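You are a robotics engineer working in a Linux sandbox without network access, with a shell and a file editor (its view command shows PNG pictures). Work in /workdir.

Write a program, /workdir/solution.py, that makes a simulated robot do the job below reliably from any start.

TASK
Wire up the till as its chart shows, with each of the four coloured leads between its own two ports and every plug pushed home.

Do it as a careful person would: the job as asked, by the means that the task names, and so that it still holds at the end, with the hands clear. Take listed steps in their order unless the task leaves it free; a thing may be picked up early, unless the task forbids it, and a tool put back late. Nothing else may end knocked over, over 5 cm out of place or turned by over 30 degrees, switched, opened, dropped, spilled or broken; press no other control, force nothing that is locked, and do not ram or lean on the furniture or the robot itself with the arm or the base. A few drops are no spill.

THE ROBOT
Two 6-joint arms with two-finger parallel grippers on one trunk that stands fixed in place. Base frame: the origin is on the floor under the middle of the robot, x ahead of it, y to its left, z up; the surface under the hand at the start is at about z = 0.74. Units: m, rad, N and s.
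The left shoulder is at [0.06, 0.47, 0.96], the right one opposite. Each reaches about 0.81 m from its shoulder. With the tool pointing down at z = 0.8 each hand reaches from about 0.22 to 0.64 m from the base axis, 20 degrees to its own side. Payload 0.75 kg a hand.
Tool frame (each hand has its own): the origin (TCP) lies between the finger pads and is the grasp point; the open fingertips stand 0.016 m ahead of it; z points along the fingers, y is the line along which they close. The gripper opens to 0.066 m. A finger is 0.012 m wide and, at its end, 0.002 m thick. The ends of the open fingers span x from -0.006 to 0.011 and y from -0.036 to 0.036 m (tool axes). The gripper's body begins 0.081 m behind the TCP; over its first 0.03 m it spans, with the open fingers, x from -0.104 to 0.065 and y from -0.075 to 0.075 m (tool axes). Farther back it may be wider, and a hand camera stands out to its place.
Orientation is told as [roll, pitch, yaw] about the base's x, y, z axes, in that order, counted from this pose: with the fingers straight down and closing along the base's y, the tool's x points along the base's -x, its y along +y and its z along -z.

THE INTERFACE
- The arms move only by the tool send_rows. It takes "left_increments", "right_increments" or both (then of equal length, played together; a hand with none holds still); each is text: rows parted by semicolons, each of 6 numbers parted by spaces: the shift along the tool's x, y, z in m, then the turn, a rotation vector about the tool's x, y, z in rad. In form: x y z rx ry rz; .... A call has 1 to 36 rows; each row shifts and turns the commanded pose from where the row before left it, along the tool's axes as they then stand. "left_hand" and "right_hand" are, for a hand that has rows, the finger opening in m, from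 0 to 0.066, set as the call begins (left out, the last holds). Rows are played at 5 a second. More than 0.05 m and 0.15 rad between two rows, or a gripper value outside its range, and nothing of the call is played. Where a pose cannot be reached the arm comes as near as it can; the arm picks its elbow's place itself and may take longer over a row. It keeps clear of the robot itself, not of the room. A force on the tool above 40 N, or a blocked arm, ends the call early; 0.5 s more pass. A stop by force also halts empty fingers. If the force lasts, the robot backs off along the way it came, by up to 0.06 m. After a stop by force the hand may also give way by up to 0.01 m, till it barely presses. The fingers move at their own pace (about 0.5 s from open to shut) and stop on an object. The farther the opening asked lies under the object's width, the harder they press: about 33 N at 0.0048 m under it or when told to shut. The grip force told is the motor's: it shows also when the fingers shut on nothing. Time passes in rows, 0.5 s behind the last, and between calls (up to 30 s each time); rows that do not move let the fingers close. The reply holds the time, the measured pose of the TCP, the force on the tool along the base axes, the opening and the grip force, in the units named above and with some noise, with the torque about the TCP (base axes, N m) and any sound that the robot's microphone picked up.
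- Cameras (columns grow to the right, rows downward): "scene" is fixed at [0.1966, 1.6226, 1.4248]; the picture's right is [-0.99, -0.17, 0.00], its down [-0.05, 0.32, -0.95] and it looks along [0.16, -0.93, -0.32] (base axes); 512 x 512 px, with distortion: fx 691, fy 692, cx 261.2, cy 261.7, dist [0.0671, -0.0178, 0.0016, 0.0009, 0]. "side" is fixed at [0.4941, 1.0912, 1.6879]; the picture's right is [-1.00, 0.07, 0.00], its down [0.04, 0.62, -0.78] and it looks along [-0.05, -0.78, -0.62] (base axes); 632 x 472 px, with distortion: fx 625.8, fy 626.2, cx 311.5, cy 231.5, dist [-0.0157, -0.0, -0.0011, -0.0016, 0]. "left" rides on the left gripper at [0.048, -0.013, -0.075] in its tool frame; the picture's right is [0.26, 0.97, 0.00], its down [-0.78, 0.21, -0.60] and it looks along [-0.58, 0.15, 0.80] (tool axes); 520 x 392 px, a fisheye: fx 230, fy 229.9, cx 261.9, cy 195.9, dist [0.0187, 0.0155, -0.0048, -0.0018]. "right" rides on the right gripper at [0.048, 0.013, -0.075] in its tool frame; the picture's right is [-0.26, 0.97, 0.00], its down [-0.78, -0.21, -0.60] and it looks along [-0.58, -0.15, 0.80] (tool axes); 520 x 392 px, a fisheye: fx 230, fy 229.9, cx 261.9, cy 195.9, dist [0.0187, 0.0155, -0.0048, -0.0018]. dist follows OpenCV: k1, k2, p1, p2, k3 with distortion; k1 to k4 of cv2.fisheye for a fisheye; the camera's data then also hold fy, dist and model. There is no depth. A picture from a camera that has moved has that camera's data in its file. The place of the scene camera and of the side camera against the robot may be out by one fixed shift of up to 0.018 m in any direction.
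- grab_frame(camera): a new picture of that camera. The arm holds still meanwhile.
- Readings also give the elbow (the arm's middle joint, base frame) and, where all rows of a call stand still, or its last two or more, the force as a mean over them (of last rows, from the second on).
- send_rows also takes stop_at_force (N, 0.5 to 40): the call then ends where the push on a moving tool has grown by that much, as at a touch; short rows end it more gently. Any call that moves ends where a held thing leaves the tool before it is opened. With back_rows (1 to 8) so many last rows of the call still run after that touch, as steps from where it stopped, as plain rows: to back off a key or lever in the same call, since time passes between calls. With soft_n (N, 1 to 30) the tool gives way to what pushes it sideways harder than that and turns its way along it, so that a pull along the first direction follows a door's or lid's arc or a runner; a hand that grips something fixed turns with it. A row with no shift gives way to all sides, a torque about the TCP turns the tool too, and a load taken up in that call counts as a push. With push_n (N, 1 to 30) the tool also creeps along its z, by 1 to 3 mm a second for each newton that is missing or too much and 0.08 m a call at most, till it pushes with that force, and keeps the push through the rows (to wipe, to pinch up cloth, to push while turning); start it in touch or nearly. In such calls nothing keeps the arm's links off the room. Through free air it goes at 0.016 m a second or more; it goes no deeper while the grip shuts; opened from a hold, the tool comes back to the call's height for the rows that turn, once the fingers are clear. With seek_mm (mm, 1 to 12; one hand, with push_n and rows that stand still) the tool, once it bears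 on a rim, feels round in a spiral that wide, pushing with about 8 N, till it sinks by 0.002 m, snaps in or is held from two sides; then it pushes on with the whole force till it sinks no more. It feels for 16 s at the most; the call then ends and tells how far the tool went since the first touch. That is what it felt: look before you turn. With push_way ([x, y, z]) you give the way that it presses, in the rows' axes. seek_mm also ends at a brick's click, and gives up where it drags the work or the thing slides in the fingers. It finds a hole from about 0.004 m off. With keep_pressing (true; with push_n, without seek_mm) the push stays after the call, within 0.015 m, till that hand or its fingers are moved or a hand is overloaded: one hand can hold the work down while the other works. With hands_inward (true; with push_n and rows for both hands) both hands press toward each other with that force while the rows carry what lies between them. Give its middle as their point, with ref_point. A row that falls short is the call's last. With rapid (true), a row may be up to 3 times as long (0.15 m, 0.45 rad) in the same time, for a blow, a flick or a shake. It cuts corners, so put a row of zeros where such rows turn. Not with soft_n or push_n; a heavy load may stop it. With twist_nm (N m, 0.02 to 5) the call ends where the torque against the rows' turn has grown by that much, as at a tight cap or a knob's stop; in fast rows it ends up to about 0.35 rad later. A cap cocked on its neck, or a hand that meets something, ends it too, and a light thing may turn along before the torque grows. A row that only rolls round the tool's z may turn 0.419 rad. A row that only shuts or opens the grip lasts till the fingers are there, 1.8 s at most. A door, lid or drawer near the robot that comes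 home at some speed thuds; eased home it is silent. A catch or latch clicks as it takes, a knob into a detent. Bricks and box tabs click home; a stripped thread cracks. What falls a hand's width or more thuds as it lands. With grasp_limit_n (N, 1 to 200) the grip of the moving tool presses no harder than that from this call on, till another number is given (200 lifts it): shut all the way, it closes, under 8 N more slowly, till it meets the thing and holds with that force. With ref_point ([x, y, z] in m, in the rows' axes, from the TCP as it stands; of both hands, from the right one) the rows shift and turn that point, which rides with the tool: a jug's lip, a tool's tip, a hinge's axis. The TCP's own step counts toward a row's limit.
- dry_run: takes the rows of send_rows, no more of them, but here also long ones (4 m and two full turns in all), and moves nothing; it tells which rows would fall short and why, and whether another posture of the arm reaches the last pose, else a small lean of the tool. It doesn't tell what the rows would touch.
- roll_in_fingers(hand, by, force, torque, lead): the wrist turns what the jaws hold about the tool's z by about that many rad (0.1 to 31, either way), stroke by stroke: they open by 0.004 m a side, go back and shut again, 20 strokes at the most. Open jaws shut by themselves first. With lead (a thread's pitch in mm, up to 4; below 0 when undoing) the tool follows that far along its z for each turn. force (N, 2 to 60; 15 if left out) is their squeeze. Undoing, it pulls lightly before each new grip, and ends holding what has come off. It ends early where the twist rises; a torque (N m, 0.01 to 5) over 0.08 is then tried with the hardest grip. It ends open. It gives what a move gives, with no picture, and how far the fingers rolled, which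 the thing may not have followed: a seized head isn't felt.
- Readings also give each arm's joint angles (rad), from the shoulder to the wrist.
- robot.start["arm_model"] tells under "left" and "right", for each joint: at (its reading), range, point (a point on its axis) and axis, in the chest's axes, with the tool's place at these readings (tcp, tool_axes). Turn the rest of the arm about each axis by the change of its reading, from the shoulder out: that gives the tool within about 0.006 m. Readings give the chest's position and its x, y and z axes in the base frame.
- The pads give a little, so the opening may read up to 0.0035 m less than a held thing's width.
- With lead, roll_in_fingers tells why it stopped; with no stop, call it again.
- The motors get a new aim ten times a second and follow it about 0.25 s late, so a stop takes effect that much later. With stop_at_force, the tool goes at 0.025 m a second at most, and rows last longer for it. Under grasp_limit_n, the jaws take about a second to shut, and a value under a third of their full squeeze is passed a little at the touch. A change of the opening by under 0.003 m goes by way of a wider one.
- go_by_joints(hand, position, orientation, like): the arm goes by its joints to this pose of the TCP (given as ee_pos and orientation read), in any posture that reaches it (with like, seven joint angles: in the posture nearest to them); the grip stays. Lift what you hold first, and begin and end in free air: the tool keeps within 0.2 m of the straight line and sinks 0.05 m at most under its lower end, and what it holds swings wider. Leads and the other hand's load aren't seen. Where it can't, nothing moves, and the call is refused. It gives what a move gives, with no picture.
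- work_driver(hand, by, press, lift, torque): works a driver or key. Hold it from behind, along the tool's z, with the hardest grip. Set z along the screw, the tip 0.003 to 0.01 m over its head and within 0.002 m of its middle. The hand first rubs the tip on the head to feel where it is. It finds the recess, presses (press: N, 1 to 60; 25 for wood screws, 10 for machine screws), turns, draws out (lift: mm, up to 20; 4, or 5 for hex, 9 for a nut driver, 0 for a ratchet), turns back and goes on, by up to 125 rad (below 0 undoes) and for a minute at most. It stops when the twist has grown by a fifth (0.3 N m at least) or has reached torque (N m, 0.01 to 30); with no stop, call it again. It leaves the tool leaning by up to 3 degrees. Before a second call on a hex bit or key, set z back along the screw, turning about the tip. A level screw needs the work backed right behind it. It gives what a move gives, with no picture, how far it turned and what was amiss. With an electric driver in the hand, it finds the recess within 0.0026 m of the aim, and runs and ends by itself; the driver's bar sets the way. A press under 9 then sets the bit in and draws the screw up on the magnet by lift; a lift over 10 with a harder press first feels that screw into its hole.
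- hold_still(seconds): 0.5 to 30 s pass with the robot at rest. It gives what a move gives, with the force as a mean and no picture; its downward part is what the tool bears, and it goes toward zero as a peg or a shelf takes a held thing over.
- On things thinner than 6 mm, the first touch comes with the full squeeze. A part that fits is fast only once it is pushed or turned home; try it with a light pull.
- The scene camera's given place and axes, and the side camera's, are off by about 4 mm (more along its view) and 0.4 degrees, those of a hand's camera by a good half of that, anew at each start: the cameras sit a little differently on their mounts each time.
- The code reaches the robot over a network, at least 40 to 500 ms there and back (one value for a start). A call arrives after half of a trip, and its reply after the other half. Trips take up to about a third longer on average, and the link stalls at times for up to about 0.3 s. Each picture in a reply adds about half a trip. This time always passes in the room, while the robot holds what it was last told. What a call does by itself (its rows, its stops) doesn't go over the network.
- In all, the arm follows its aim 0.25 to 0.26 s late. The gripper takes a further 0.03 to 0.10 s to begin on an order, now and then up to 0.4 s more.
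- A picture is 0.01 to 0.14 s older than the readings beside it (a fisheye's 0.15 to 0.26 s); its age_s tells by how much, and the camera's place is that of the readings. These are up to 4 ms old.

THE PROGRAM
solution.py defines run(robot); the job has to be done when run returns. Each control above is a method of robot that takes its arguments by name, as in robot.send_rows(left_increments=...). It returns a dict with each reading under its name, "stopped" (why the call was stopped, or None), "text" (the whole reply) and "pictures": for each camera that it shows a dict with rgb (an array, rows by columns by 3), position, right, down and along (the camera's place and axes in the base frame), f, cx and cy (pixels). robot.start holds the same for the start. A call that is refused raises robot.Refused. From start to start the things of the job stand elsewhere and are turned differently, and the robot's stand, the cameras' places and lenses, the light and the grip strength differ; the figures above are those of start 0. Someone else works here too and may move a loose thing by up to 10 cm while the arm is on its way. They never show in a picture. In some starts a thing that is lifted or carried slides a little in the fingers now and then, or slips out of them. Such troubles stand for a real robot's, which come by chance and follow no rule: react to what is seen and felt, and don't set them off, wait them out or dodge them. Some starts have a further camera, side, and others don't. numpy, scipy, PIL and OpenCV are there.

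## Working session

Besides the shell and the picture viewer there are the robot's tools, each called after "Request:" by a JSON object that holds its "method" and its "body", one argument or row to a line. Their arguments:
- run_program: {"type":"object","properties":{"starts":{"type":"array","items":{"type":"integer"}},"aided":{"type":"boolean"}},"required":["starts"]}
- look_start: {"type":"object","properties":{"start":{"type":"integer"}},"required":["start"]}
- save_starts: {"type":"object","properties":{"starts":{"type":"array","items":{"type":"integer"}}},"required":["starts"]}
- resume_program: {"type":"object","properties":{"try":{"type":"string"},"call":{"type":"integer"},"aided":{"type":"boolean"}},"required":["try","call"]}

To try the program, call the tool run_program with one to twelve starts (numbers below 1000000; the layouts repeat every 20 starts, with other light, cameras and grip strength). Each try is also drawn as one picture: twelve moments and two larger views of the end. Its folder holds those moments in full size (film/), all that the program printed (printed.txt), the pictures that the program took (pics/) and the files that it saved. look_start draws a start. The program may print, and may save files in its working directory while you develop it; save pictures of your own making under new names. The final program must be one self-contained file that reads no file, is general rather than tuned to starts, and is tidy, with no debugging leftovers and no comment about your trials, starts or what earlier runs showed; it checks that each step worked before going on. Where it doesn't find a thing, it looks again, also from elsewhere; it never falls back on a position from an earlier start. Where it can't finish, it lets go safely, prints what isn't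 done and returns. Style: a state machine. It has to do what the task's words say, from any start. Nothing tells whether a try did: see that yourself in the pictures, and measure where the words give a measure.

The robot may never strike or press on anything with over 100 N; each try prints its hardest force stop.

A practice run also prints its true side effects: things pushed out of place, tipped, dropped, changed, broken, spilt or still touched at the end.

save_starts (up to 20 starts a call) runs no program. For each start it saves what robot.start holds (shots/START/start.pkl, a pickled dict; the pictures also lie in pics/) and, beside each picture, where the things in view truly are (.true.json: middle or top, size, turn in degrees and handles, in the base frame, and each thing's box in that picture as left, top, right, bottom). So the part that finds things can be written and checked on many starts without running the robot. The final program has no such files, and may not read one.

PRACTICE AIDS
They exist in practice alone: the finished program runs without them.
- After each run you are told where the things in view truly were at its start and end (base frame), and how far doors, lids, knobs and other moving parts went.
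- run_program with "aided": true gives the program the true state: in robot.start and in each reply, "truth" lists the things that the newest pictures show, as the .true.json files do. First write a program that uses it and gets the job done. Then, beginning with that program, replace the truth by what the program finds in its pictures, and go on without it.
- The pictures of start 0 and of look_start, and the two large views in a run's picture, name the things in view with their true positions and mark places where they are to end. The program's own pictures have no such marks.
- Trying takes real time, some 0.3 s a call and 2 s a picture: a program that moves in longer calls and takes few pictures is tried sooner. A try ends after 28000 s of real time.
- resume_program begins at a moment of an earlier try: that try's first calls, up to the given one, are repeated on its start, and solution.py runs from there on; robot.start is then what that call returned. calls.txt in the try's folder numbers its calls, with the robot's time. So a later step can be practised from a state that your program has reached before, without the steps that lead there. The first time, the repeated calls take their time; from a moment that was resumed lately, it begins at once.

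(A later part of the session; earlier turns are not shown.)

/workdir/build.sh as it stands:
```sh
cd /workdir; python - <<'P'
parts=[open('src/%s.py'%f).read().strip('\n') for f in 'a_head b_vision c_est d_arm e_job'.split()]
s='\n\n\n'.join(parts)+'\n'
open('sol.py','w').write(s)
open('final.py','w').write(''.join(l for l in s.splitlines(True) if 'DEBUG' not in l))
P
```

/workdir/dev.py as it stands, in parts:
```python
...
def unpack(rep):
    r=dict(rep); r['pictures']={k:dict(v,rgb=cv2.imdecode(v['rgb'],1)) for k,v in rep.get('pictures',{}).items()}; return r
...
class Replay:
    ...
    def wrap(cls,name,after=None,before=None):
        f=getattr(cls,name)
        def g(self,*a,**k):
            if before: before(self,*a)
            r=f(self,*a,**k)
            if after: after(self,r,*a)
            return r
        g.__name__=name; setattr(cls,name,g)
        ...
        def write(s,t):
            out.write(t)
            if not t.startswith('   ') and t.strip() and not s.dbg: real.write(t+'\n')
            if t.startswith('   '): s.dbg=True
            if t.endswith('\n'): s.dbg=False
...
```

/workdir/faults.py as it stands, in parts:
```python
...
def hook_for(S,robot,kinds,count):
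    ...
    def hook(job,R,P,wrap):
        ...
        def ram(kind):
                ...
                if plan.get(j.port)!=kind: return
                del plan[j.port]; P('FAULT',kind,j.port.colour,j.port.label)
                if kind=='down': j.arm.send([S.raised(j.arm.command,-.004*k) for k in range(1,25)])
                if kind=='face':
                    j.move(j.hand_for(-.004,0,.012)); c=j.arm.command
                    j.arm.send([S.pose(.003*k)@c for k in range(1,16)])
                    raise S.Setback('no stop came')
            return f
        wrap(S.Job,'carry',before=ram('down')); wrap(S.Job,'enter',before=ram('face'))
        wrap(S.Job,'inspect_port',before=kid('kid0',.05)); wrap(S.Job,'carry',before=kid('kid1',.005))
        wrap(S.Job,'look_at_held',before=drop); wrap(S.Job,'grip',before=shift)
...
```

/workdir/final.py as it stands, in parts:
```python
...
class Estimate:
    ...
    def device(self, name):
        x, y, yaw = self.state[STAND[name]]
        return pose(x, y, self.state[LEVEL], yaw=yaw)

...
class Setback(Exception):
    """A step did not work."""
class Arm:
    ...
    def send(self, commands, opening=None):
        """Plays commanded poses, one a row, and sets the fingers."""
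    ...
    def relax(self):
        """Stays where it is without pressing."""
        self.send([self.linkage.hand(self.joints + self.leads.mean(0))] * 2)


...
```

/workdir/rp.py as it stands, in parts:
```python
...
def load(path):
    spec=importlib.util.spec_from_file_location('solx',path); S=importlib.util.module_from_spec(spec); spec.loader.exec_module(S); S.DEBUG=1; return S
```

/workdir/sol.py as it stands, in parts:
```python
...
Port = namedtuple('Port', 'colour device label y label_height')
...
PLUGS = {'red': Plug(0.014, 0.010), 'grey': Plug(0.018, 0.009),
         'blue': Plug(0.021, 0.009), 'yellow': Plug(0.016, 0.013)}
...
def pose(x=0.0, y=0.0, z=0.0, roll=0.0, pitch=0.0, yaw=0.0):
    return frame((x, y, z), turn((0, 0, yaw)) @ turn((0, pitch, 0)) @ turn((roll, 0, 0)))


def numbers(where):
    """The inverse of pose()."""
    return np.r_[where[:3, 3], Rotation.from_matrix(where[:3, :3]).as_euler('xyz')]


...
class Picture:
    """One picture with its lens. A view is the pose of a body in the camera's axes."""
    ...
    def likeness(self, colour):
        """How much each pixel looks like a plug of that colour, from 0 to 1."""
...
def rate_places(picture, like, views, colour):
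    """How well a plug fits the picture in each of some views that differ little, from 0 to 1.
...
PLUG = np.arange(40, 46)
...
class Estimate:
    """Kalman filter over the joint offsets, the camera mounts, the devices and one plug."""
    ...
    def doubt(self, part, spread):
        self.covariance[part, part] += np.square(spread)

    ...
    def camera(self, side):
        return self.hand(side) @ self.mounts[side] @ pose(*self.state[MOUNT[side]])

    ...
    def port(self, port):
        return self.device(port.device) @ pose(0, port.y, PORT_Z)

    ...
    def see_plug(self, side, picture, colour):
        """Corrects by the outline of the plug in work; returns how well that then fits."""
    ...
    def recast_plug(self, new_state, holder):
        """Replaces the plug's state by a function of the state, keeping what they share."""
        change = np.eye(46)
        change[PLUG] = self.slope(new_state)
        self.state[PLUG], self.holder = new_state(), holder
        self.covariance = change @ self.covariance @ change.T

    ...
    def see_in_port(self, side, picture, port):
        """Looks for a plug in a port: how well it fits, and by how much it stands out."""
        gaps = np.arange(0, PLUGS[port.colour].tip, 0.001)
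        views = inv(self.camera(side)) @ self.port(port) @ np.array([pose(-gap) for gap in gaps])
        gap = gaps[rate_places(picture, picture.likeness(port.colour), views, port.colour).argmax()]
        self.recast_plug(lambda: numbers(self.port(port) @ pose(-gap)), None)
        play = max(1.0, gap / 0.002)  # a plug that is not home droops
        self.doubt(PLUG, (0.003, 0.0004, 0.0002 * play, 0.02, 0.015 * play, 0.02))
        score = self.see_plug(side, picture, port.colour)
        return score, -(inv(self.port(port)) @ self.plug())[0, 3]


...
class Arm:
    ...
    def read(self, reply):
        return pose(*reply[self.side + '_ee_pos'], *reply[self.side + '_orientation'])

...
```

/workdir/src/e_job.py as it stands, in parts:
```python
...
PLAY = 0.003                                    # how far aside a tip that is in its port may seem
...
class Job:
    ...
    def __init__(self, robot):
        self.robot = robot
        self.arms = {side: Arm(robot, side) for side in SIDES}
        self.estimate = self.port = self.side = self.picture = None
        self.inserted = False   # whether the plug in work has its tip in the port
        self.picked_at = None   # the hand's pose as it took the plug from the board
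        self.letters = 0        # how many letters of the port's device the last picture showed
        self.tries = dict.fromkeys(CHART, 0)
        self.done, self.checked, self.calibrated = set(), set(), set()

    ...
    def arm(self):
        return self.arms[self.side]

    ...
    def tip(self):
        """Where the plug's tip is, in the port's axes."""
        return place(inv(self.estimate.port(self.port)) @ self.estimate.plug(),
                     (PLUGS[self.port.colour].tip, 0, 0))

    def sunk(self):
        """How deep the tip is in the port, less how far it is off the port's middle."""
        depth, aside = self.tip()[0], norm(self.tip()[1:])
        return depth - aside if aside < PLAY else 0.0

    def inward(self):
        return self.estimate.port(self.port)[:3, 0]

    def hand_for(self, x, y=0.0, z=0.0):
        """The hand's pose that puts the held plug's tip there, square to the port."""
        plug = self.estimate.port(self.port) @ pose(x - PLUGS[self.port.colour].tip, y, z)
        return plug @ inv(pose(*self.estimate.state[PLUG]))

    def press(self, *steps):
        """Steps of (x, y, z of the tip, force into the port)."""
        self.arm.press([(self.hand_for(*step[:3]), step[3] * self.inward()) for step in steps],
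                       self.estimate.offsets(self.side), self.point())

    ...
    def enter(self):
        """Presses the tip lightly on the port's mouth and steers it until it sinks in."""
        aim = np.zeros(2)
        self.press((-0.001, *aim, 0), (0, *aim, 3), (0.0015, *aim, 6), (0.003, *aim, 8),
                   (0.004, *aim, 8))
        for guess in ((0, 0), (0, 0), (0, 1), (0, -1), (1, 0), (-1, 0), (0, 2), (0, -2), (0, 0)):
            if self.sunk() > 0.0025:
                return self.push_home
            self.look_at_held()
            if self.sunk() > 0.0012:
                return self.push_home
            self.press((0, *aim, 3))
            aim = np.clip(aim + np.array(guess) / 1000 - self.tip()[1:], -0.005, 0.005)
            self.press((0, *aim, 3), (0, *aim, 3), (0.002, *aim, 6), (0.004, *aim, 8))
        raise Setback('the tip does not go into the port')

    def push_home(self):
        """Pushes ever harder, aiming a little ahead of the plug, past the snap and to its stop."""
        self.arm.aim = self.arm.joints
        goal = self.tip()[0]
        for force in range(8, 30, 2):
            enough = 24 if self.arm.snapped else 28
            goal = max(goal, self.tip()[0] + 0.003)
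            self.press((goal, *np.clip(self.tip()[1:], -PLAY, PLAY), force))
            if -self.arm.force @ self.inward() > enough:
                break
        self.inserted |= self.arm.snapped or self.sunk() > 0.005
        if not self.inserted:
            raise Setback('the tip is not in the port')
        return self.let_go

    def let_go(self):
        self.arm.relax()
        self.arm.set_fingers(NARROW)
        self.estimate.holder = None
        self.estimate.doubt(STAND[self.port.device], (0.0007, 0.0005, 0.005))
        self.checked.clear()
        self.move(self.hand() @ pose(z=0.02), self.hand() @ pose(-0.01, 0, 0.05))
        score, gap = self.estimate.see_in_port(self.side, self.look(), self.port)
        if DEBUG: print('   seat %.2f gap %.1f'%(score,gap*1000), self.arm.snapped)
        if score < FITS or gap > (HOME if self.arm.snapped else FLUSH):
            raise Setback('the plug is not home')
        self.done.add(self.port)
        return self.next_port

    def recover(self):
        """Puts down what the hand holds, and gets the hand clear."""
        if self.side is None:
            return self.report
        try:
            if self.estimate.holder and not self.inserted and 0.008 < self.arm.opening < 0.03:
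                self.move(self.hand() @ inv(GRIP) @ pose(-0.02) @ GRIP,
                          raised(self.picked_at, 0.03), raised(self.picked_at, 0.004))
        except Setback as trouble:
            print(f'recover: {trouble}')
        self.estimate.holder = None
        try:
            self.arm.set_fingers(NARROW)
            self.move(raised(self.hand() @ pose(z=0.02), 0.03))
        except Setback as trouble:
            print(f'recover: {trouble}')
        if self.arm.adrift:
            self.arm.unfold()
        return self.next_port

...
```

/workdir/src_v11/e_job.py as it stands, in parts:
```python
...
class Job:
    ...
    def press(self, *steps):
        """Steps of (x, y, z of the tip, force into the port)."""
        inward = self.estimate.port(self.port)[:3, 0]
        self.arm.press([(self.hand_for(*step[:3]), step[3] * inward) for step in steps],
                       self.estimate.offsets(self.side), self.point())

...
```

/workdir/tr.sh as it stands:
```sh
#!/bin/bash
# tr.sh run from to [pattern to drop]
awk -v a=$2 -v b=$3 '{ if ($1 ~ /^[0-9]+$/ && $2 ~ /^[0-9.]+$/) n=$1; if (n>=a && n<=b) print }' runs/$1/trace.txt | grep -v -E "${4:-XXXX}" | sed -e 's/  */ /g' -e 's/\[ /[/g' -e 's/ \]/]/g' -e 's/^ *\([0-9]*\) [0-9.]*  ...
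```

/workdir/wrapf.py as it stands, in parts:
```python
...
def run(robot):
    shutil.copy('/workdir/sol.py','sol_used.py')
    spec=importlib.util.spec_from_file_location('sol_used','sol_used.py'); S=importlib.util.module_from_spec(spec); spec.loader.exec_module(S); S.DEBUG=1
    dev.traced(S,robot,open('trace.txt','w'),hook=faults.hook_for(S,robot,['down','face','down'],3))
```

```bash
cd /workdir; ./tr.sh 025_start115 182 212 'steady|spot|lying' | cut -c1-150 | head -44; python - <<'E'
import pickle
L=pickle.load(open('/workdir/runs/025_start115/log.pkl','rb'))
for n in (187,188,189):
    r=L[n][2]; print(n,r['left_ee_pos'],r['left_wrist_force'],[l for l in r['text'].splitlines() if not l.startswith(('time','left_','right','chest','left j'))])
E
```

```text
182 letters 4 jump [-0.2 0. -0.1]
182 follow_plug 0.614 tip [-5.9 0.6 0.3] [-0.2 0.2 0.2] TRUE [-7. 0. 0.] [0. 0.] own [-1. 0.6 0.7 -0.6 0.5 0.4]
183 move off [0. 0.5 -0.5 -0. 0. -0.1] tip [-4. 0.5 -0.5] [-0. 0. -0.1] TRUE [-5. -0.4 0.] [0. -1.] F [-4.4 3.9 3.4] op 0.0129 
184 move off [0.1 0.7 -0.4 0. 0. -0.1] tip [-2.9 0.7 -0.4] [0. 0. -0.1] TRUE [-4. -0.4 0.] [0. -1.] F [-4.1 4.3 3.2] op 0.0129 
185 move off [0.3 0. -0.5 0. 0. 0.1] tip [-2.2 0.1 -0.5] [0. 0. 0.1] TRUE [-3. -1.4 0.] [0. -1.] F [-4.5 4.9 3.4] op 0.0129 
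185 == enter
186 press [4. 0. 0. 8.] tip [5.4 0.6 -0.9] [-0.1 0.2 0.3] TRUE [4. 0. 0.] [0. 0.] F [-11.3 6.3 2.4] 
186 == push_home
187 press [8.4 0.6 -0.9 8.] tip [9.4 0.5 -1.] [-0.1 0.1 0.] TRUE [8. 0. 0.] [0. 0.] F [-13.9 5.2 6.6] 
188 press [12.4 0.5 -1. 10.] tip [12. 0.4 -1.4] [-0.2 0.3 0.2] TRUE [9. 0. 0.] [0. 0.] F [-24.7 9.4 11.4] snap <SNAP>
push_home: stopped in row 2 (left hand): the force on the tool passed its limit at 40 N (the readings are from after the stop); the commanded pose is 
189 == recover left red 24 V IN
190 move off [9. -9.2 20.6 -2.1 -2.8 -0.2] tip [-41.2 34.6 -9.] [-2.5 -2.2 4.8] TRUE [5.3 -0.3 0.8] [-23. 5.] F [-11.7 10.6 27.8] op 0.013 snap 
192 move off [1. -2.4 7.5 -0.6 -0.5 -0.4] F [4.6 -4.4 -5.3] op 0.0398 snap 
193 == next_port
193 == inspect_port left red 24 V IN
194 move off [-1.1 0.5 -2.7 0.4 0.1 -0.] F [-2.4 5.9 2.5] op 0.0655 snap 
195 letters 10 jump [-0.2 0.3 -0.1]
195 see_in_port [0.7903, 0.0061] tip [3.8 -0.2 0.2] [-0.2 -5. 2.7] TRUE [4.1 -0.5 0.5] [-8. 2.] 
195 == reach_for_plug
196 move off [-1.1 1.2 -1.7 0.2 0.3 0.2] F [0.2 -1.7 3.6] op 0.0399 snap 
197 letters 9 jump [0.3 0.3 -0.5]
197 see_in_port [0.1993, -0.0004] tip [10.4 0.8 0.] [-0.3 -0. 0.5] TRUE [4.1 -0.5 0.5] [-8. 2.] own [5.4 -0.3 -22.5 -0.5 4.5 -2.4]
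reach_for_plug: the plug is no longer where it was
197 == recover left red 24 V IN
199 move off [-0.5 0. -1.4 0. 0.2 -0.3] F [4.6 -6.2 -4.8] op 0.0399 snap 
199 == next_port
199 == inspect_port left red 24 V IN
200 move off [1.7 -0.1 -1.2 -0.1 0.1 0.4] F [0.5 -1.5 2.9] op 0.0654 snap 
201 letters 6 jump [-0.1 -0.3 -0.2]
201 see_in_port [0.4783, -0.0016] tip [11.6 0.2 -0.] [0.2 -0.1 2.] TRUE [4.1 -0.5 0.5] [-8. 2.] 
201 == reach_for_plug
202 move off [0.1 0.4 -0. 0.1 -0.2 -0.2] F [-4.2 3.7 2.9] op 0.0399 snap 
203 letters 13 jump [0.8 0.5 0.3]
203 see_in_port [0.5785, 0.0062] tip [3.7 -0.2 0.3] [0. -5.8 2.3] TRUE [4.1 -0.5 0.5] [-8. 2.] own [-8.9 -1.3 -26.4 -0.3 -5.5 0.6]
204 move off [-0.6 0.1 -0.6 -0.4 0.3 0.1] F [1.7 -1.8 3.6] op 0.0399 snap 
205 letters 10 jump [-0.4 -0.1 -0.5]
205 see_in_port [0.4534, 0.0044] tip [5.6 0.1 -1.6] [-0.4 -1.3 1.8] TRUE [4.1 -0.5 0.5] [-8. 2.] own [0.2 0.6 -25.2 -0.1 4.1 -0.5]
205 == grip
206 move off [1.1 0.8 1.2 0.1 -0.3 0.] F [-4.5 3.4 4.3] op 0.0399 snap 
207 letters 7 jump [0. 0.1 0.]
207 see_in_port [0.7314, 0.0044] tip [5.5 0.3 0.3] [-0.8 -8.2 2.3] TRUE [4.1 -0.5 0.5] [-8. 2.] own [-1.5 -0.5 -0.9 -0.6 -6.6 0.6]
208 move off [-0.2 0.1 -1.2 -0.2 0.5 0.3] F [1.7 -0.3 3.4] op 0.0399 snap 
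209 letters 7 jump [-0.1 -0.5 -0.]
187 [0.4126, 0.2279, 0.8022] [-13.9, 5.2, 6.6] []
188 [0.4152, 0.2278, 0.8019] [-24.7, 9.4, 11.4] ['heard: snap']
189 [0.4154, 0.2277, 0.8017] [-6.9, 1.3, 9.3] ['stops so far: 1, the hardest at 40 N', 'stopped in row 2 (left hand): the force on the tool passed its limit at 40 N (the readings are from after the stop); the commanded pose is now the measured one']
```

```bash
cd /workdir; python - <<'E'
p='src/e_job.py'; s=open(p).read()
a=s.index("    def push_home(self):"); b=s.index("    def let_go(self):")
s=s[:a]+'''    def push_home(self):
        """Pushes ever harder, aiming a little ahead of the plug, past the snap and to its stop."""
        self.arm.aim, self.inserted = self.arm.joints, True
        goal, felt = self.tip()[0], 0
        for force in range(8, 30, 2):
            goal = max(goal, self.tip()[0] + (0.003 if felt < 20 else 0.001))
            self.press((goal, *np.clip(self.tip()[1:], -PLAY, PLAY), force))
            felt = norm(self.arm.force)
            if felt > (26 if self.arm.snapped else 30):
                break
        return self.let_go

'''+s[b:]
for a,b in [
("""            if self.sunk() > 0.0025:
""","""            if self.sunk() > 0.0025 or self.arm.snapped:
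"""),
("""        \"\"\"Puts down what the hand holds, and gets the hand clear.\"\"\"
""","""        \"\"\"Puts down a plug that is not in its port, lets go, and gets the hand clear.\"\"\"
"""),
("""            if self.estimate.holder and not self.inserted and 0.008 < self.arm.opening < 0.03:
""","""            holding = self.estimate.holder and 0.008 < self.arm.opening < 0.03
            if holding and not (self.inserted or self.arm.snapped or self.sunk() > 0.005):
"""),
]:
    assert s.count(a)==1,a
    s=s.replace(a,b)
open(p,'w').write(s)
p='src/c_est.py'; s=open(p).read()
a=s.index("        gaps = np.arange(0, PLUGS[port.colour].tip, 0.001)"); b=s.index("        score = self.see_plug(side, picture, port.colour)")
s=s[:a]+'''        seats = np.array([pose(pitch=-droop) @ pose(-gap)  # a plug that is not home droops
                          for gap in np.arange(0, PLUGS[port.colour].tip, 0.001)
                          for droop in np.arange(0, min(30 * gap, 0.22) + 0.001, 0.07)])
        views = inv(self.camera(side)) @ self.port(port) @ seats
        seat = seats[rate_places(picture, picture.likeness(port.colour), views, port.colour).argmax()]
        self.recast_plug(lambda: numbers(self.port(port) @ seat), None)
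        play = max(1.0, -seat[0, 3] / 0.002)
        self.doubt(PLUG, (0.003, 0.0004, 0.0002 * play, 0.02, 0.015 * play, 0.02))
'''+s[b:]
open(p,'w').write(s)
E
sh build.sh; awk 'length>100' final.py
cat > t27.py <<'E'
# see_in_port, old and new, on logged pictures: starts from the logged port view
import sys,pickle,re,glob,numpy as np,rp,dev
from numpy.linalg import inv
New=rp.load('sol.py'); Old=rp.load('solution_v13.py')
TIP=dict(red=10,grey=9,blue=9,yellow=13)
def one(S,pic,portview,colour):
    E=S.Estimate.__new__(S.Estimate); E.holder=None; E.state=np.zeros(46); E.covariance=np.eye(46)*1e-12
    cam=inv(portview); E.camera=lambda side:cam; E.port=lambda p:S.pose()
    sc,gap=E.see_in_port('x',S.Picture(pic),S.Port(colour,0,0,0,0)); return sc,gap*1000,np.degrees(E.state[S.PLUG[4]])
rows=[]
for d in sorted(sum([glob.glob('runs/'+a) for a in sys.argv[1:]],[])):
    L=pickle.load(open(d+'/log.pkl','rb')); T={}
    for l in open(d+'/trace.txt'):
        m=re.search(r'^ *(\d+) .*see_in_port.*TRUE \[(.*?)\] \[(.*?)\]',l)
        if m: T[int(m.group(1))]=np.array((m.group(2)+' '+m.group(3)).split(),float)
    for s in pickle.load(open(d+'/snaps.pkl','rb')):
        if s['tag']!='see_in_port' or s['n'] not in T: continue
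        pic=dev.unpack(L[s['n']][2])['pictures'][s['side']]; t=T[s['n']]
        inn=abs(t[2])<4 and t[0]>0
        rows.append((inn,TIP[s['colour']]-t[0],t[3],*one(Old,pic,s['port'],s['colour']),*one(New,pic,s['port'],s['colour'])))
R=np.array(rows); np.set_printoptions(precision=2,suppress=True,linewidth=200)
out=R[R[:,0]==0]; home=R[(R[:,0]==1)&(R[:,1]<1.2)&(abs(R[:,2])<4)]; part=R[(R[:,0]==1)&((R[:,1]>=1.2)|(abs(R[:,2])>=4))]
print('empty',len(out),'max score old/new',out[:,3].max(),out[:,6].max())
print('home',len(home),'min score',home[:,3].min(),home[:,6].min(),'gap old',np.percentile(home[:,4],[0,50,95,99,100]),'new',np.percentile(home[:,7],[0,50,95,99,100]))
print(part[:,1:].round(1))
E
timeout 550 python t27.py '025_*' '016_start36'
```

```text
        seat = seats[rate_places(picture, picture.likeness(port.colour), views, port.colour).argmax()]
empty 56 max score old/new 0.08308285478469024 0.09195445282344084
home 113 min score 0.4397530595221648 0.4397530595221648 gap old [-1.8  -0.27  0.82  1.92  3.  ] new [-1.8  -0.26  0.82  1.92  2.73]
[[  6.7 -11.    0.8  12.8  -2.1   0.8  12.8  -2.1]
 [  6.7 -11.    0.8  14.   -2.6   0.8  13.5  -2.4]
 [  6.7 -11.    0.6  10.2   0.6   0.7   7.9  -7.6]
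 [  6.7 -11.    0.8  10.3  -3.6   0.8   9.1  -5.4]
 [  6.7 -11.    0.5  10.3  -1.6   0.8   9.3  -8.1]
 [  6.1  -6.    0.8   7.5  -0.9   0.8   7.5  -0.9]
 [  6.1  -6.    0.8   8.7  -2.4   0.8   7.   -3.5]
 [  6.1  -6.    0.8   7.1  -4.4   0.8   7.1  -4.4]
 [  6.1  -6.    0.7   6.8   2.5   0.7   6.8   2.5]
 [  5.1  -6.    0.7   6.6   4.1   0.7   6.6   4.1]
 [  5.1  -6.    0.8   8.7  -1.7   0.8   8.7  -1.7]
 [  5.1  -6.    0.8   6.6  -4.    0.8   6.6  -4. ]
 [  5.1  -6.    0.8   5.9  -2.9   0.8   5.9  -2.9]
 [  0.1  -6.    0.8   2.7  -0.8   0.8   2.7  -0.8]
 [  1.1  -4.    0.8   4.   -2.6   0.8   4.   -2.6]
 [  1.1  -4.    0.8   2.1  -1.8   0.8   2.1  -1.8]
 [  1.1  -4.    0.8   2.3  -2.4   0.8   2.3  -2.4]
 [  5.9  -8.    0.8   6.4  -6.2   0.8   5.   -9.6]
 [  5.9  -8.    0.2  -0.4   0.    0.6   5.1  -7.9]
 [  5.9  -8.    0.5  -1.5  -0.1   0.8   5.3  -8.4]
 [  5.9  -8.    0.6   6.1  -6.2   0.6   5.   -8.7]
 [  5.9  -8.    0.4   4.8  -0.1   0.6   5.   -8.3]
 [  5.9  -8.    0.7   3.2  -7.4   0.7   3.8  -9. ]
 [  5.9  -8.    0.6   3.5  -1.4   0.8   3.4  -8.4]
 [  5.9  -8.    0.6   7.1  -4.2   0.8   4.1  -8. ]
 [  5.9  -8.    0.5  -1.6  -0.1   0.8   5.3  -8.5]
 [  5.9  -8.    0.3   6.7  -2.6   0.5   5.1  -8.1]
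 [  5.9  -8.    0.5  -1.5  -0.1   0.8   5.4  -8.3]
 [  5.9  -8.    0.2   8.6  -1.4   0.6   4.8  -9. ]
 [  5.9  -8.    0.5  -1.9  -0.1   0.8   5.3  -8.4]
 [  5.9  -8.    0.6   5.6  -6.8   0.6   4.7  -9.5]
 [  5.9  -8.    0.2  -1.    0.1   0.6   4.9  -8.6]]
```

```bash
cd /workdir; python - <<'E'
def sub(p,pairs):
    s=open(p).read()
    for a,b in pairs:
        assert s.count(a)==1,(p,a)
        s=s.replace(a,b)
    open(p,'w').write(s)
sub('src/e_job.py',[
("        self.arm.aim, self.inserted = self.arm.joints, True\n","        self.arm.aim = self.arm.joints\n"),
("""                break
        return self.let_go
""","""                break
        if not self.in_port():
            raise Setback('the tip is not in the port')
        return self.let_go
"""),
("""            holding = self.estimate.holder and 0.008 < self.arm.opening < 0.03
            if holding and not (self.inserted or self.arm.snapped or self.sunk() > 0.005):
""","""            if self.estimate.holder and 0.008 < self.arm.opening < 0.03 and not self.in_port():
"""),
("    def inward(self):\n        return self.estimate.port(self.port)[:3, 0]\n","""    def in_port(self):
        \"\"\"Whether the port holds the plug, so that a pull on it would drag the device.\"\"\"
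        return self.inserted or self.arm.snapped or self.sunk() > 0.005
"""),
("""        self.arm.press([(self.hand_for(*step[:3]), step[3] * self.inward()) for step in steps],""",
"""        inward = self.estimate.port(self.port)[:3, 0]
        self.arm.press([(self.hand_for(*step[:3]), step[3] * inward) for step in steps],"""),
("# whether the plug in work has its tip in the port","# whether the plug in work was found with its tip in the port"),
])
sub('src/c_est.py',[
("""        seat = seats[rate_places(picture, picture.likeness(port.colour), views, port.colour).argmax()]
""","""        scores = rate_places(picture, picture.likeness(port.colour), views, port.colour)
        seat = seats[scores.argmax()]
""")])
s=open('faults.py').read()
s=s.replace("        wrap(S.Job,'carry',before=ram('down'))","""        def half(j):
            if plan.get(j.port)!='half': return
            del plan[j.port]; P('FAULT half',j.port.colour,j.port.label); j.inserted=True; j.arm.relax(); raise S.Setback('left half in')
        def stop(j):
            if plan.get(j.port)!='stop': return
            del plan[j.port]; P('FAULT stop',j.port.colour,j.port.label); c=j.arm.command
            j.arm.send([S.pose(.002*k)@c for k in range(1,8)]); raise S.Setback('no stop came')
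        wrap(S.Job,'push_home',before=half); wrap(S.Job,'let_go',before=stop)
        wrap(S.Job,'carry',before=ram('down'))""")
open('faults.py','w').write(s)
E
sh build.sh; awk 'length>100' final.py; python -c "import final"; sed -i "s/\['down','face','down'\],3/['half','stop','half'],3/" wrapf.py; cp wrapf.py solution.py; cp -r src src_v14
```

```text
(no output)
```

Request:
{"method": "run_program", "body": {
  "starts": [115,212,318,459],
  "aided": true
}}

```text
start 115: the program ran to its end; ended at 391 s after 253 calls; force stops 1, the hardest at 40 N; side effects: none; picture: runs/026_start115/film.png
truly, at the start (base frame, m): red lead middle [0.268, 0.33, 0.752]; red plug middle [0.357, 0.392, 0.756], turned -90.0 degrees; red plug middle [0.357, 0.268, 0.756], turned -90.0 degrees; grey lead middle [0.268, 0.15, 0.752]; grey plug middle [0.356, 0.212, 0.756], turned -90.0 degrees; grey plug middle [0.356, 0.088, 0.756], turned -90.0 degrees; blue lead middle [0.258, -0.08, 0.752]; blue plug middle [0.356, 0.03, 0.756], turned -90.0 degrees; blue plug middle [0.356, -0.19, 0.756], turned -90.0 degrees; yellow lead middle [0.258, -0.355, 0.752]; yellow plug middle [0.358, -0.245, 0.756], turned -90.0 degrees; yellow plug middle [0.358, -0.465, 0.756], turned -90.0 degrees; receipt printer middle [0.487, 0.19, 0.819], turned -90.0 degrees; backup battery middle [0.487, 0.34, 0.819], turned -90.0 degrees; customer display middle [0.487, -0.27, 0.842], turned -90.0 degrees; till computer middle [0.487, -0.05, 0.798], turned -90.0 degrees
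truly, at the end (base frame, m): red lead middle [0.33, 0.283, 0.778]; red plug middle [0.418, 0.339, 0.791], turned -90.0 degrees; red plug middle [0.419, 0.226, 0.791], turned -90.0 degrees; grey lead middle [0.331, 0.094, 0.775]; grey plug middle [0.418, 0.154, 0.791], turned -90.0 degrees; grey plug middle [0.418, 0.035, 0.791], turned -90.0 degrees; blue lead middle [0.323, -0.16, 0.766]; blue plug middle [0.418, -0.05, 0.791], turned -90.0 degrees; blue plug middle [0.418, -0.27, 0.791], turned -90.0 degrees; yellow lead middle [0.33, -0.27, 0.774]; yellow plug middle [0.42, -0.135, 0.791], turned -90.0 degrees; yellow plug middle [0.42, -0.405, 0.791], turned -90.0 degrees; barcode scanner middle [0.489, -0.405, 0.831], turned -90.0 degrees; backup battery middle [0.489, 0.34, 0.819], turned -90.0 degrees; customer display middle [0.489, -0.27, 0.842], turned -90.0 degrees; receipt printer middle [0.489, 0.19, 0.819], turned -90.0 degrees
push_home: left half in
let_go: stopped in row 5 (right hand): the force on the tool passed its limit at 40 N (the readings are from after the stop); the commanded pose is now the measured one
push_home: left half in
8 of 8 plugs are home.

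start 212: the program ran to its end; ended at 386 s after 262 calls; force stops 1, the hardest at 40 N; side effects: none; picture: runs/026_start212/film.png
truly, at the start (base frame, m): red lead middle [0.317, 0.431, 0.752]; red plug middle [0.407, 0.492, 0.756], turned -90.0 degrees; red plug middle [0.407, 0.368, 0.756], turned -90.0 degrees; grey lead middle [0.317, 0.25, 0.752]; grey plug middle [0.406, 0.312, 0.756], turned -90.0 degrees; grey plug middle [0.406, 0.188, 0.756], turned -90.0 degrees; blue lead middle [0.308, 0.02, 0.752]; blue plug middle [0.406, 0.13, 0.756], turned -90.0 degrees; blue plug middle [0.407, -0.09, 0.756], turned -90.0 degrees; yellow lead middle [0.308, -0.255, 0.752]; yellow plug middle [0.409, -0.145, 0.756], turned -90.0 degrees; yellow plug middle [0.409, -0.365, 0.756], turned -90.0 degrees; till computer middle [0.537, 0.05, 0.798], turned -90.0 degrees; till kit board middle [0.434, 0.065, 0.759], turned -90.0 degrees; customer display middle [0.537, -0.17, 0.842], turned -90.0 degrees; receipt printer middle [0.537, 0.29, 0.819], turned -90.0 degrees
truly, at the end (base frame, m): red lead middle [0.38, 0.384, 0.777]; red plug middle [0.468, 0.44, 0.791], turned -90.0 degrees; red plug middle [0.468, 0.326, 0.791], turned -90.0 degrees; grey lead middle [0.38, 0.195, 0.777]; grey plug middle [0.468, 0.254, 0.791], turned -90.0 degrees; grey plug middle [0.468, 0.135, 0.791], turned -90.0 degrees; blue lead middle [0.373, -0.059, 0.766]; blue plug middle [0.468, 0.05, 0.791], turned -90.0 degrees; blue plug middle [0.468, -0.169, 0.791], turned -90.0 degrees; yellow lead middle [0.38, -0.17, 0.774]; yellow plug middle [0.47, -0.035, 0.791], turned -90.0 degrees; yellow plug middle [0.47, -0.305, 0.791], turned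 -90.0 degrees; backup battery middle [0.539, 0.44, 0.819], turned -90.0 degrees; barcode scanner middle [0.539, -0.305, 0.831], turned -90.0 degrees; receipt printer middle [0.539, 0.29, 0.819], turned -90.0 degrees; customer display middle [0.539, -0.17, 0.842], turned -90.0 degrees
let_go: stopped in row 5 (right hand): the force on the tool passed its limit at 40 N (the readings are from after the stop); the commanded pose is now the measured one
push_home: left half in
push_home: left half in
8 of 8 plugs are home.

start 318: the program ran to its end; ended at 401 s after 288 calls; force stops 0; side effects: none; picture: runs/026_start318/film.png
truly, at the start (base frame, m): red lead middle [0.318, 0.38, 0.752]; red plug middle [0.407, 0.442, 0.756], turned -90.0 degrees; red plug middle [0.407, 0.318, 0.756], turned -90.0 degrees; grey lead middle [0.318, 0.2, 0.752]; grey plug middle [0.406, 0.262, 0.756], turned -90.0 degrees; grey plug middle [0.406, 0.138, 0.756], turned -90.0 degrees; blue lead middle [0.308, -0.03, 0.752]; blue plug middle [0.406, 0.08, 0.756], turned -90.0 degrees; blue plug middle [0.406, -0.14, 0.756], turned -90.0 degrees; yellow lead middle [0.308, -0.305, 0.752]; yellow plug middle [0.408, -0.195, 0.756], turned -90.0 degrees; yellow plug middle [0.408, -0.415, 0.756], turned -90.0 degrees; customer display middle [0.537, -0.22, 0.842], turned -90.0 degrees; till kit board middle [0.434, 0.015, 0.759], turned -90.0 degrees; till computer middle [0.537, 0.0, 0.798], turned -90.0 degrees; barcode scanner middle [0.537, -0.355, 0.831], turned -90.0 degrees
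truly, at the end (base frame, m): red lead middle [0.379, 0.332, 0.765]; red plug middle [0.469, 0.39, 0.791], turned -90.0 degrees; red plug middle [0.462, 0.274, 0.781], turned -84.0 degrees; grey lead middle [0.38, 0.144, 0.776]; grey plug middle [0.468, 0.204, 0.791], turned -90.0 degrees; grey plug middle [0.468, 0.085, 0.791], turned -90.0 degrees; blue lead middle [0.373, -0.11, 0.766]; blue plug middle [0.468, 0.0, 0.791], turned -90.0 degrees; blue plug middle [0.468, -0.22, 0.791], turned -90.0 degrees; yellow lead middle [0.38, -0.22, 0.774]; yellow plug middle [0.47, -0.085, 0.791], turned -90.0 degrees; yellow plug middle [0.47, -0.355, 0.791], turned -90.0 degrees; backup battery middle [0.539, 0.39, 0.819], turned -90.0 degrees; barcode scanner middle [0.539, -0.355, 0.831], turned -90.0 degrees; receipt printer middle [0.539, 0.24, 0.819], turned -90.0 degrees; customer display middle [0.539, -0.22, 0.842], turned -90.0 degrees
push_home: left half in
carry: the plug has slid too far in the fingers
let_go: no stop came
push_home: left half in
reach_for_plug: the plug is no longer where it was
reach_for_plug: the plug is no longer where it was
reach_for_plug: the plug is no longer where it was
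grip: the plug is no longer where it was
reach_for_plug: the plug is no longer where it was
Not done: the red plug for RECEIPT PRINTER, port 24 V IN.
7 of 8 plugs are home.

start 459: the program ran to its end; ended at 362 s after 246 calls; force stops 1, the hardest at 40 N; side effects: none; picture: runs/026_start459/film.png
truly, at the start (base frame, m): red lead middle [0.268, 0.23, 0.752]; red plug middle [0.357, 0.292, 0.756], turned -90.0 degrees; red plug middle [0.357, 0.168, 0.756], turned -90.0 degrees; grey lead middle [0.268, 0.05, 0.752]; grey plug middle [0.356, 0.112, 0.756], turned -90.0 degrees; grey plug middle [0.356, -0.012, 0.756], turned -90.0 degrees; blue lead middle [0.258, -0.18, 0.752]; blue plug middle [0.356, -0.07, 0.756], turned -90.0 degrees; blue plug middle [0.356, -0.29, 0.756], turned -90.0 degrees; yellow lead middle [0.258, -0.455, 0.752]; yellow plug middle [0.358, -0.345, 0.756], turned -90.0 degrees; yellow plug middle [0.358, -0.565, 0.756], turned -90.0 degrees; receipt printer middle [0.487, 0.09, 0.819], turned -90.0 degrees; customer display middle [0.487, -0.37, 0.842], turned -90.0 degrees; barcode scanner middle [0.487, -0.505, 0.831], turned -90.0 degrees; till computer middle [0.487, -0.15, 0.798], turned -90.0 degrees
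truly, at the end (base frame, m): red lead middle [0.336, 0.185, 0.774]; red plug middle [0.425, 0.241, 0.791], turned -90.0 degrees; red plug middle [0.424, 0.127, 0.791], turned -90.0 degrees; grey lead middle [0.335, -0.004, 0.775]; grey plug middle [0.423, 0.055, 0.791], turned -90.0 degrees; grey plug middle [0.422, -0.064, 0.791], turned -90.0 degrees; blue lead middle [0.325, -0.258, 0.766]; blue plug middle [0.421, -0.149, 0.791], turned -90.0 degrees; blue plug middle [0.42, -0.369, 0.791], turned -90.0 degrees; yellow lead middle [0.331, -0.368, 0.774]; yellow plug middle [0.423, -0.234, 0.791], turned -90.0 degrees; yellow plug middle [0.421, -0.504, 0.791], turned -91.0 degrees; customer display middle [0.49, -0.37, 0.842], turned -90.0 degrees; barcode scanner middle [0.489, -0.505, 0.831], turned -90.0 degrees; backup battery middle [0.495, 0.24, 0.819], turned -90.0 degrees; till computer middle [0.492, -0.15, 0.798], turned -90.0 degrees
push_home: left half in
push_home: left half in
let_go: stopped in row 5 (left hand): the force on the tool passed its limit at 40 N (the readings are from after the stop); the commanded pose is now the measured one
8 of 8 plugs are home.
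```

```bash
cd /workdir && ls && cat build.sh && wc -l src/*.py final.py && head -5 solution.py
```

```text
__pycache__
an1.py
an2.py
an3.py
an4.py
an5.py
an6.py
an7.py
ba.py
bench.py
bs.py
build.sh
cam0.py
dev.py
dv.py
e1.py
e2.py
e3.py
e4.py
e5.py
e6.py
e7.py
e8.py
faults.py
final.py
font0.py
hc.py
kin.py
lag.pkl
lib0.py
lib1.py
mkops.py
mont.py
moved.py
pics
rp.py
runs
shots
sol.py
solution.py
solution_v13.py
src
src_v11
src_v12
src_v13
src_v14
start0
t1.py
t10.py
t11.py
t12.py
t13.py
t14.py
t15.py
t16.py
t17.py
t18.py
t19.py
t2.py
t20.py
t21.py
t22.py
t23.py
t24.py
t25.py
t26.py
t27.py
t3.py
t4.py
t5.py
t6.py
t7.py
t8.py
t9.py
tr.sh
trk0.py
v
vc.py
vf.py
vl.py
vw.py
wrap.py
wrapf.py
cd /workdir; python - <<'P'
parts=[open('src/%s.py'%f).read().strip('\n') for f in 'a_head b_vision c_est d_arm e_job'.split()]
s='\n\n\n'.join(parts)+'\n'
open('sol.py','w').write(s)
open('final.py','w').write(''.join(l for l in s.splitlines(True) if 'DEBUG' not in l))
P
   154 src/a_head.py
   385 src/b_vision.py
   247 src/c_est.py
   125 src/d_arm.py
   344 src/e_job.py
  1254 final.py
  2509 total
import sys, importlib.util, shutil
sys.path.insert(0,'/workdir')
import dev, faults
def run(robot):
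    shutil.copy('/workdir/sol.py','sol_used.py')
```

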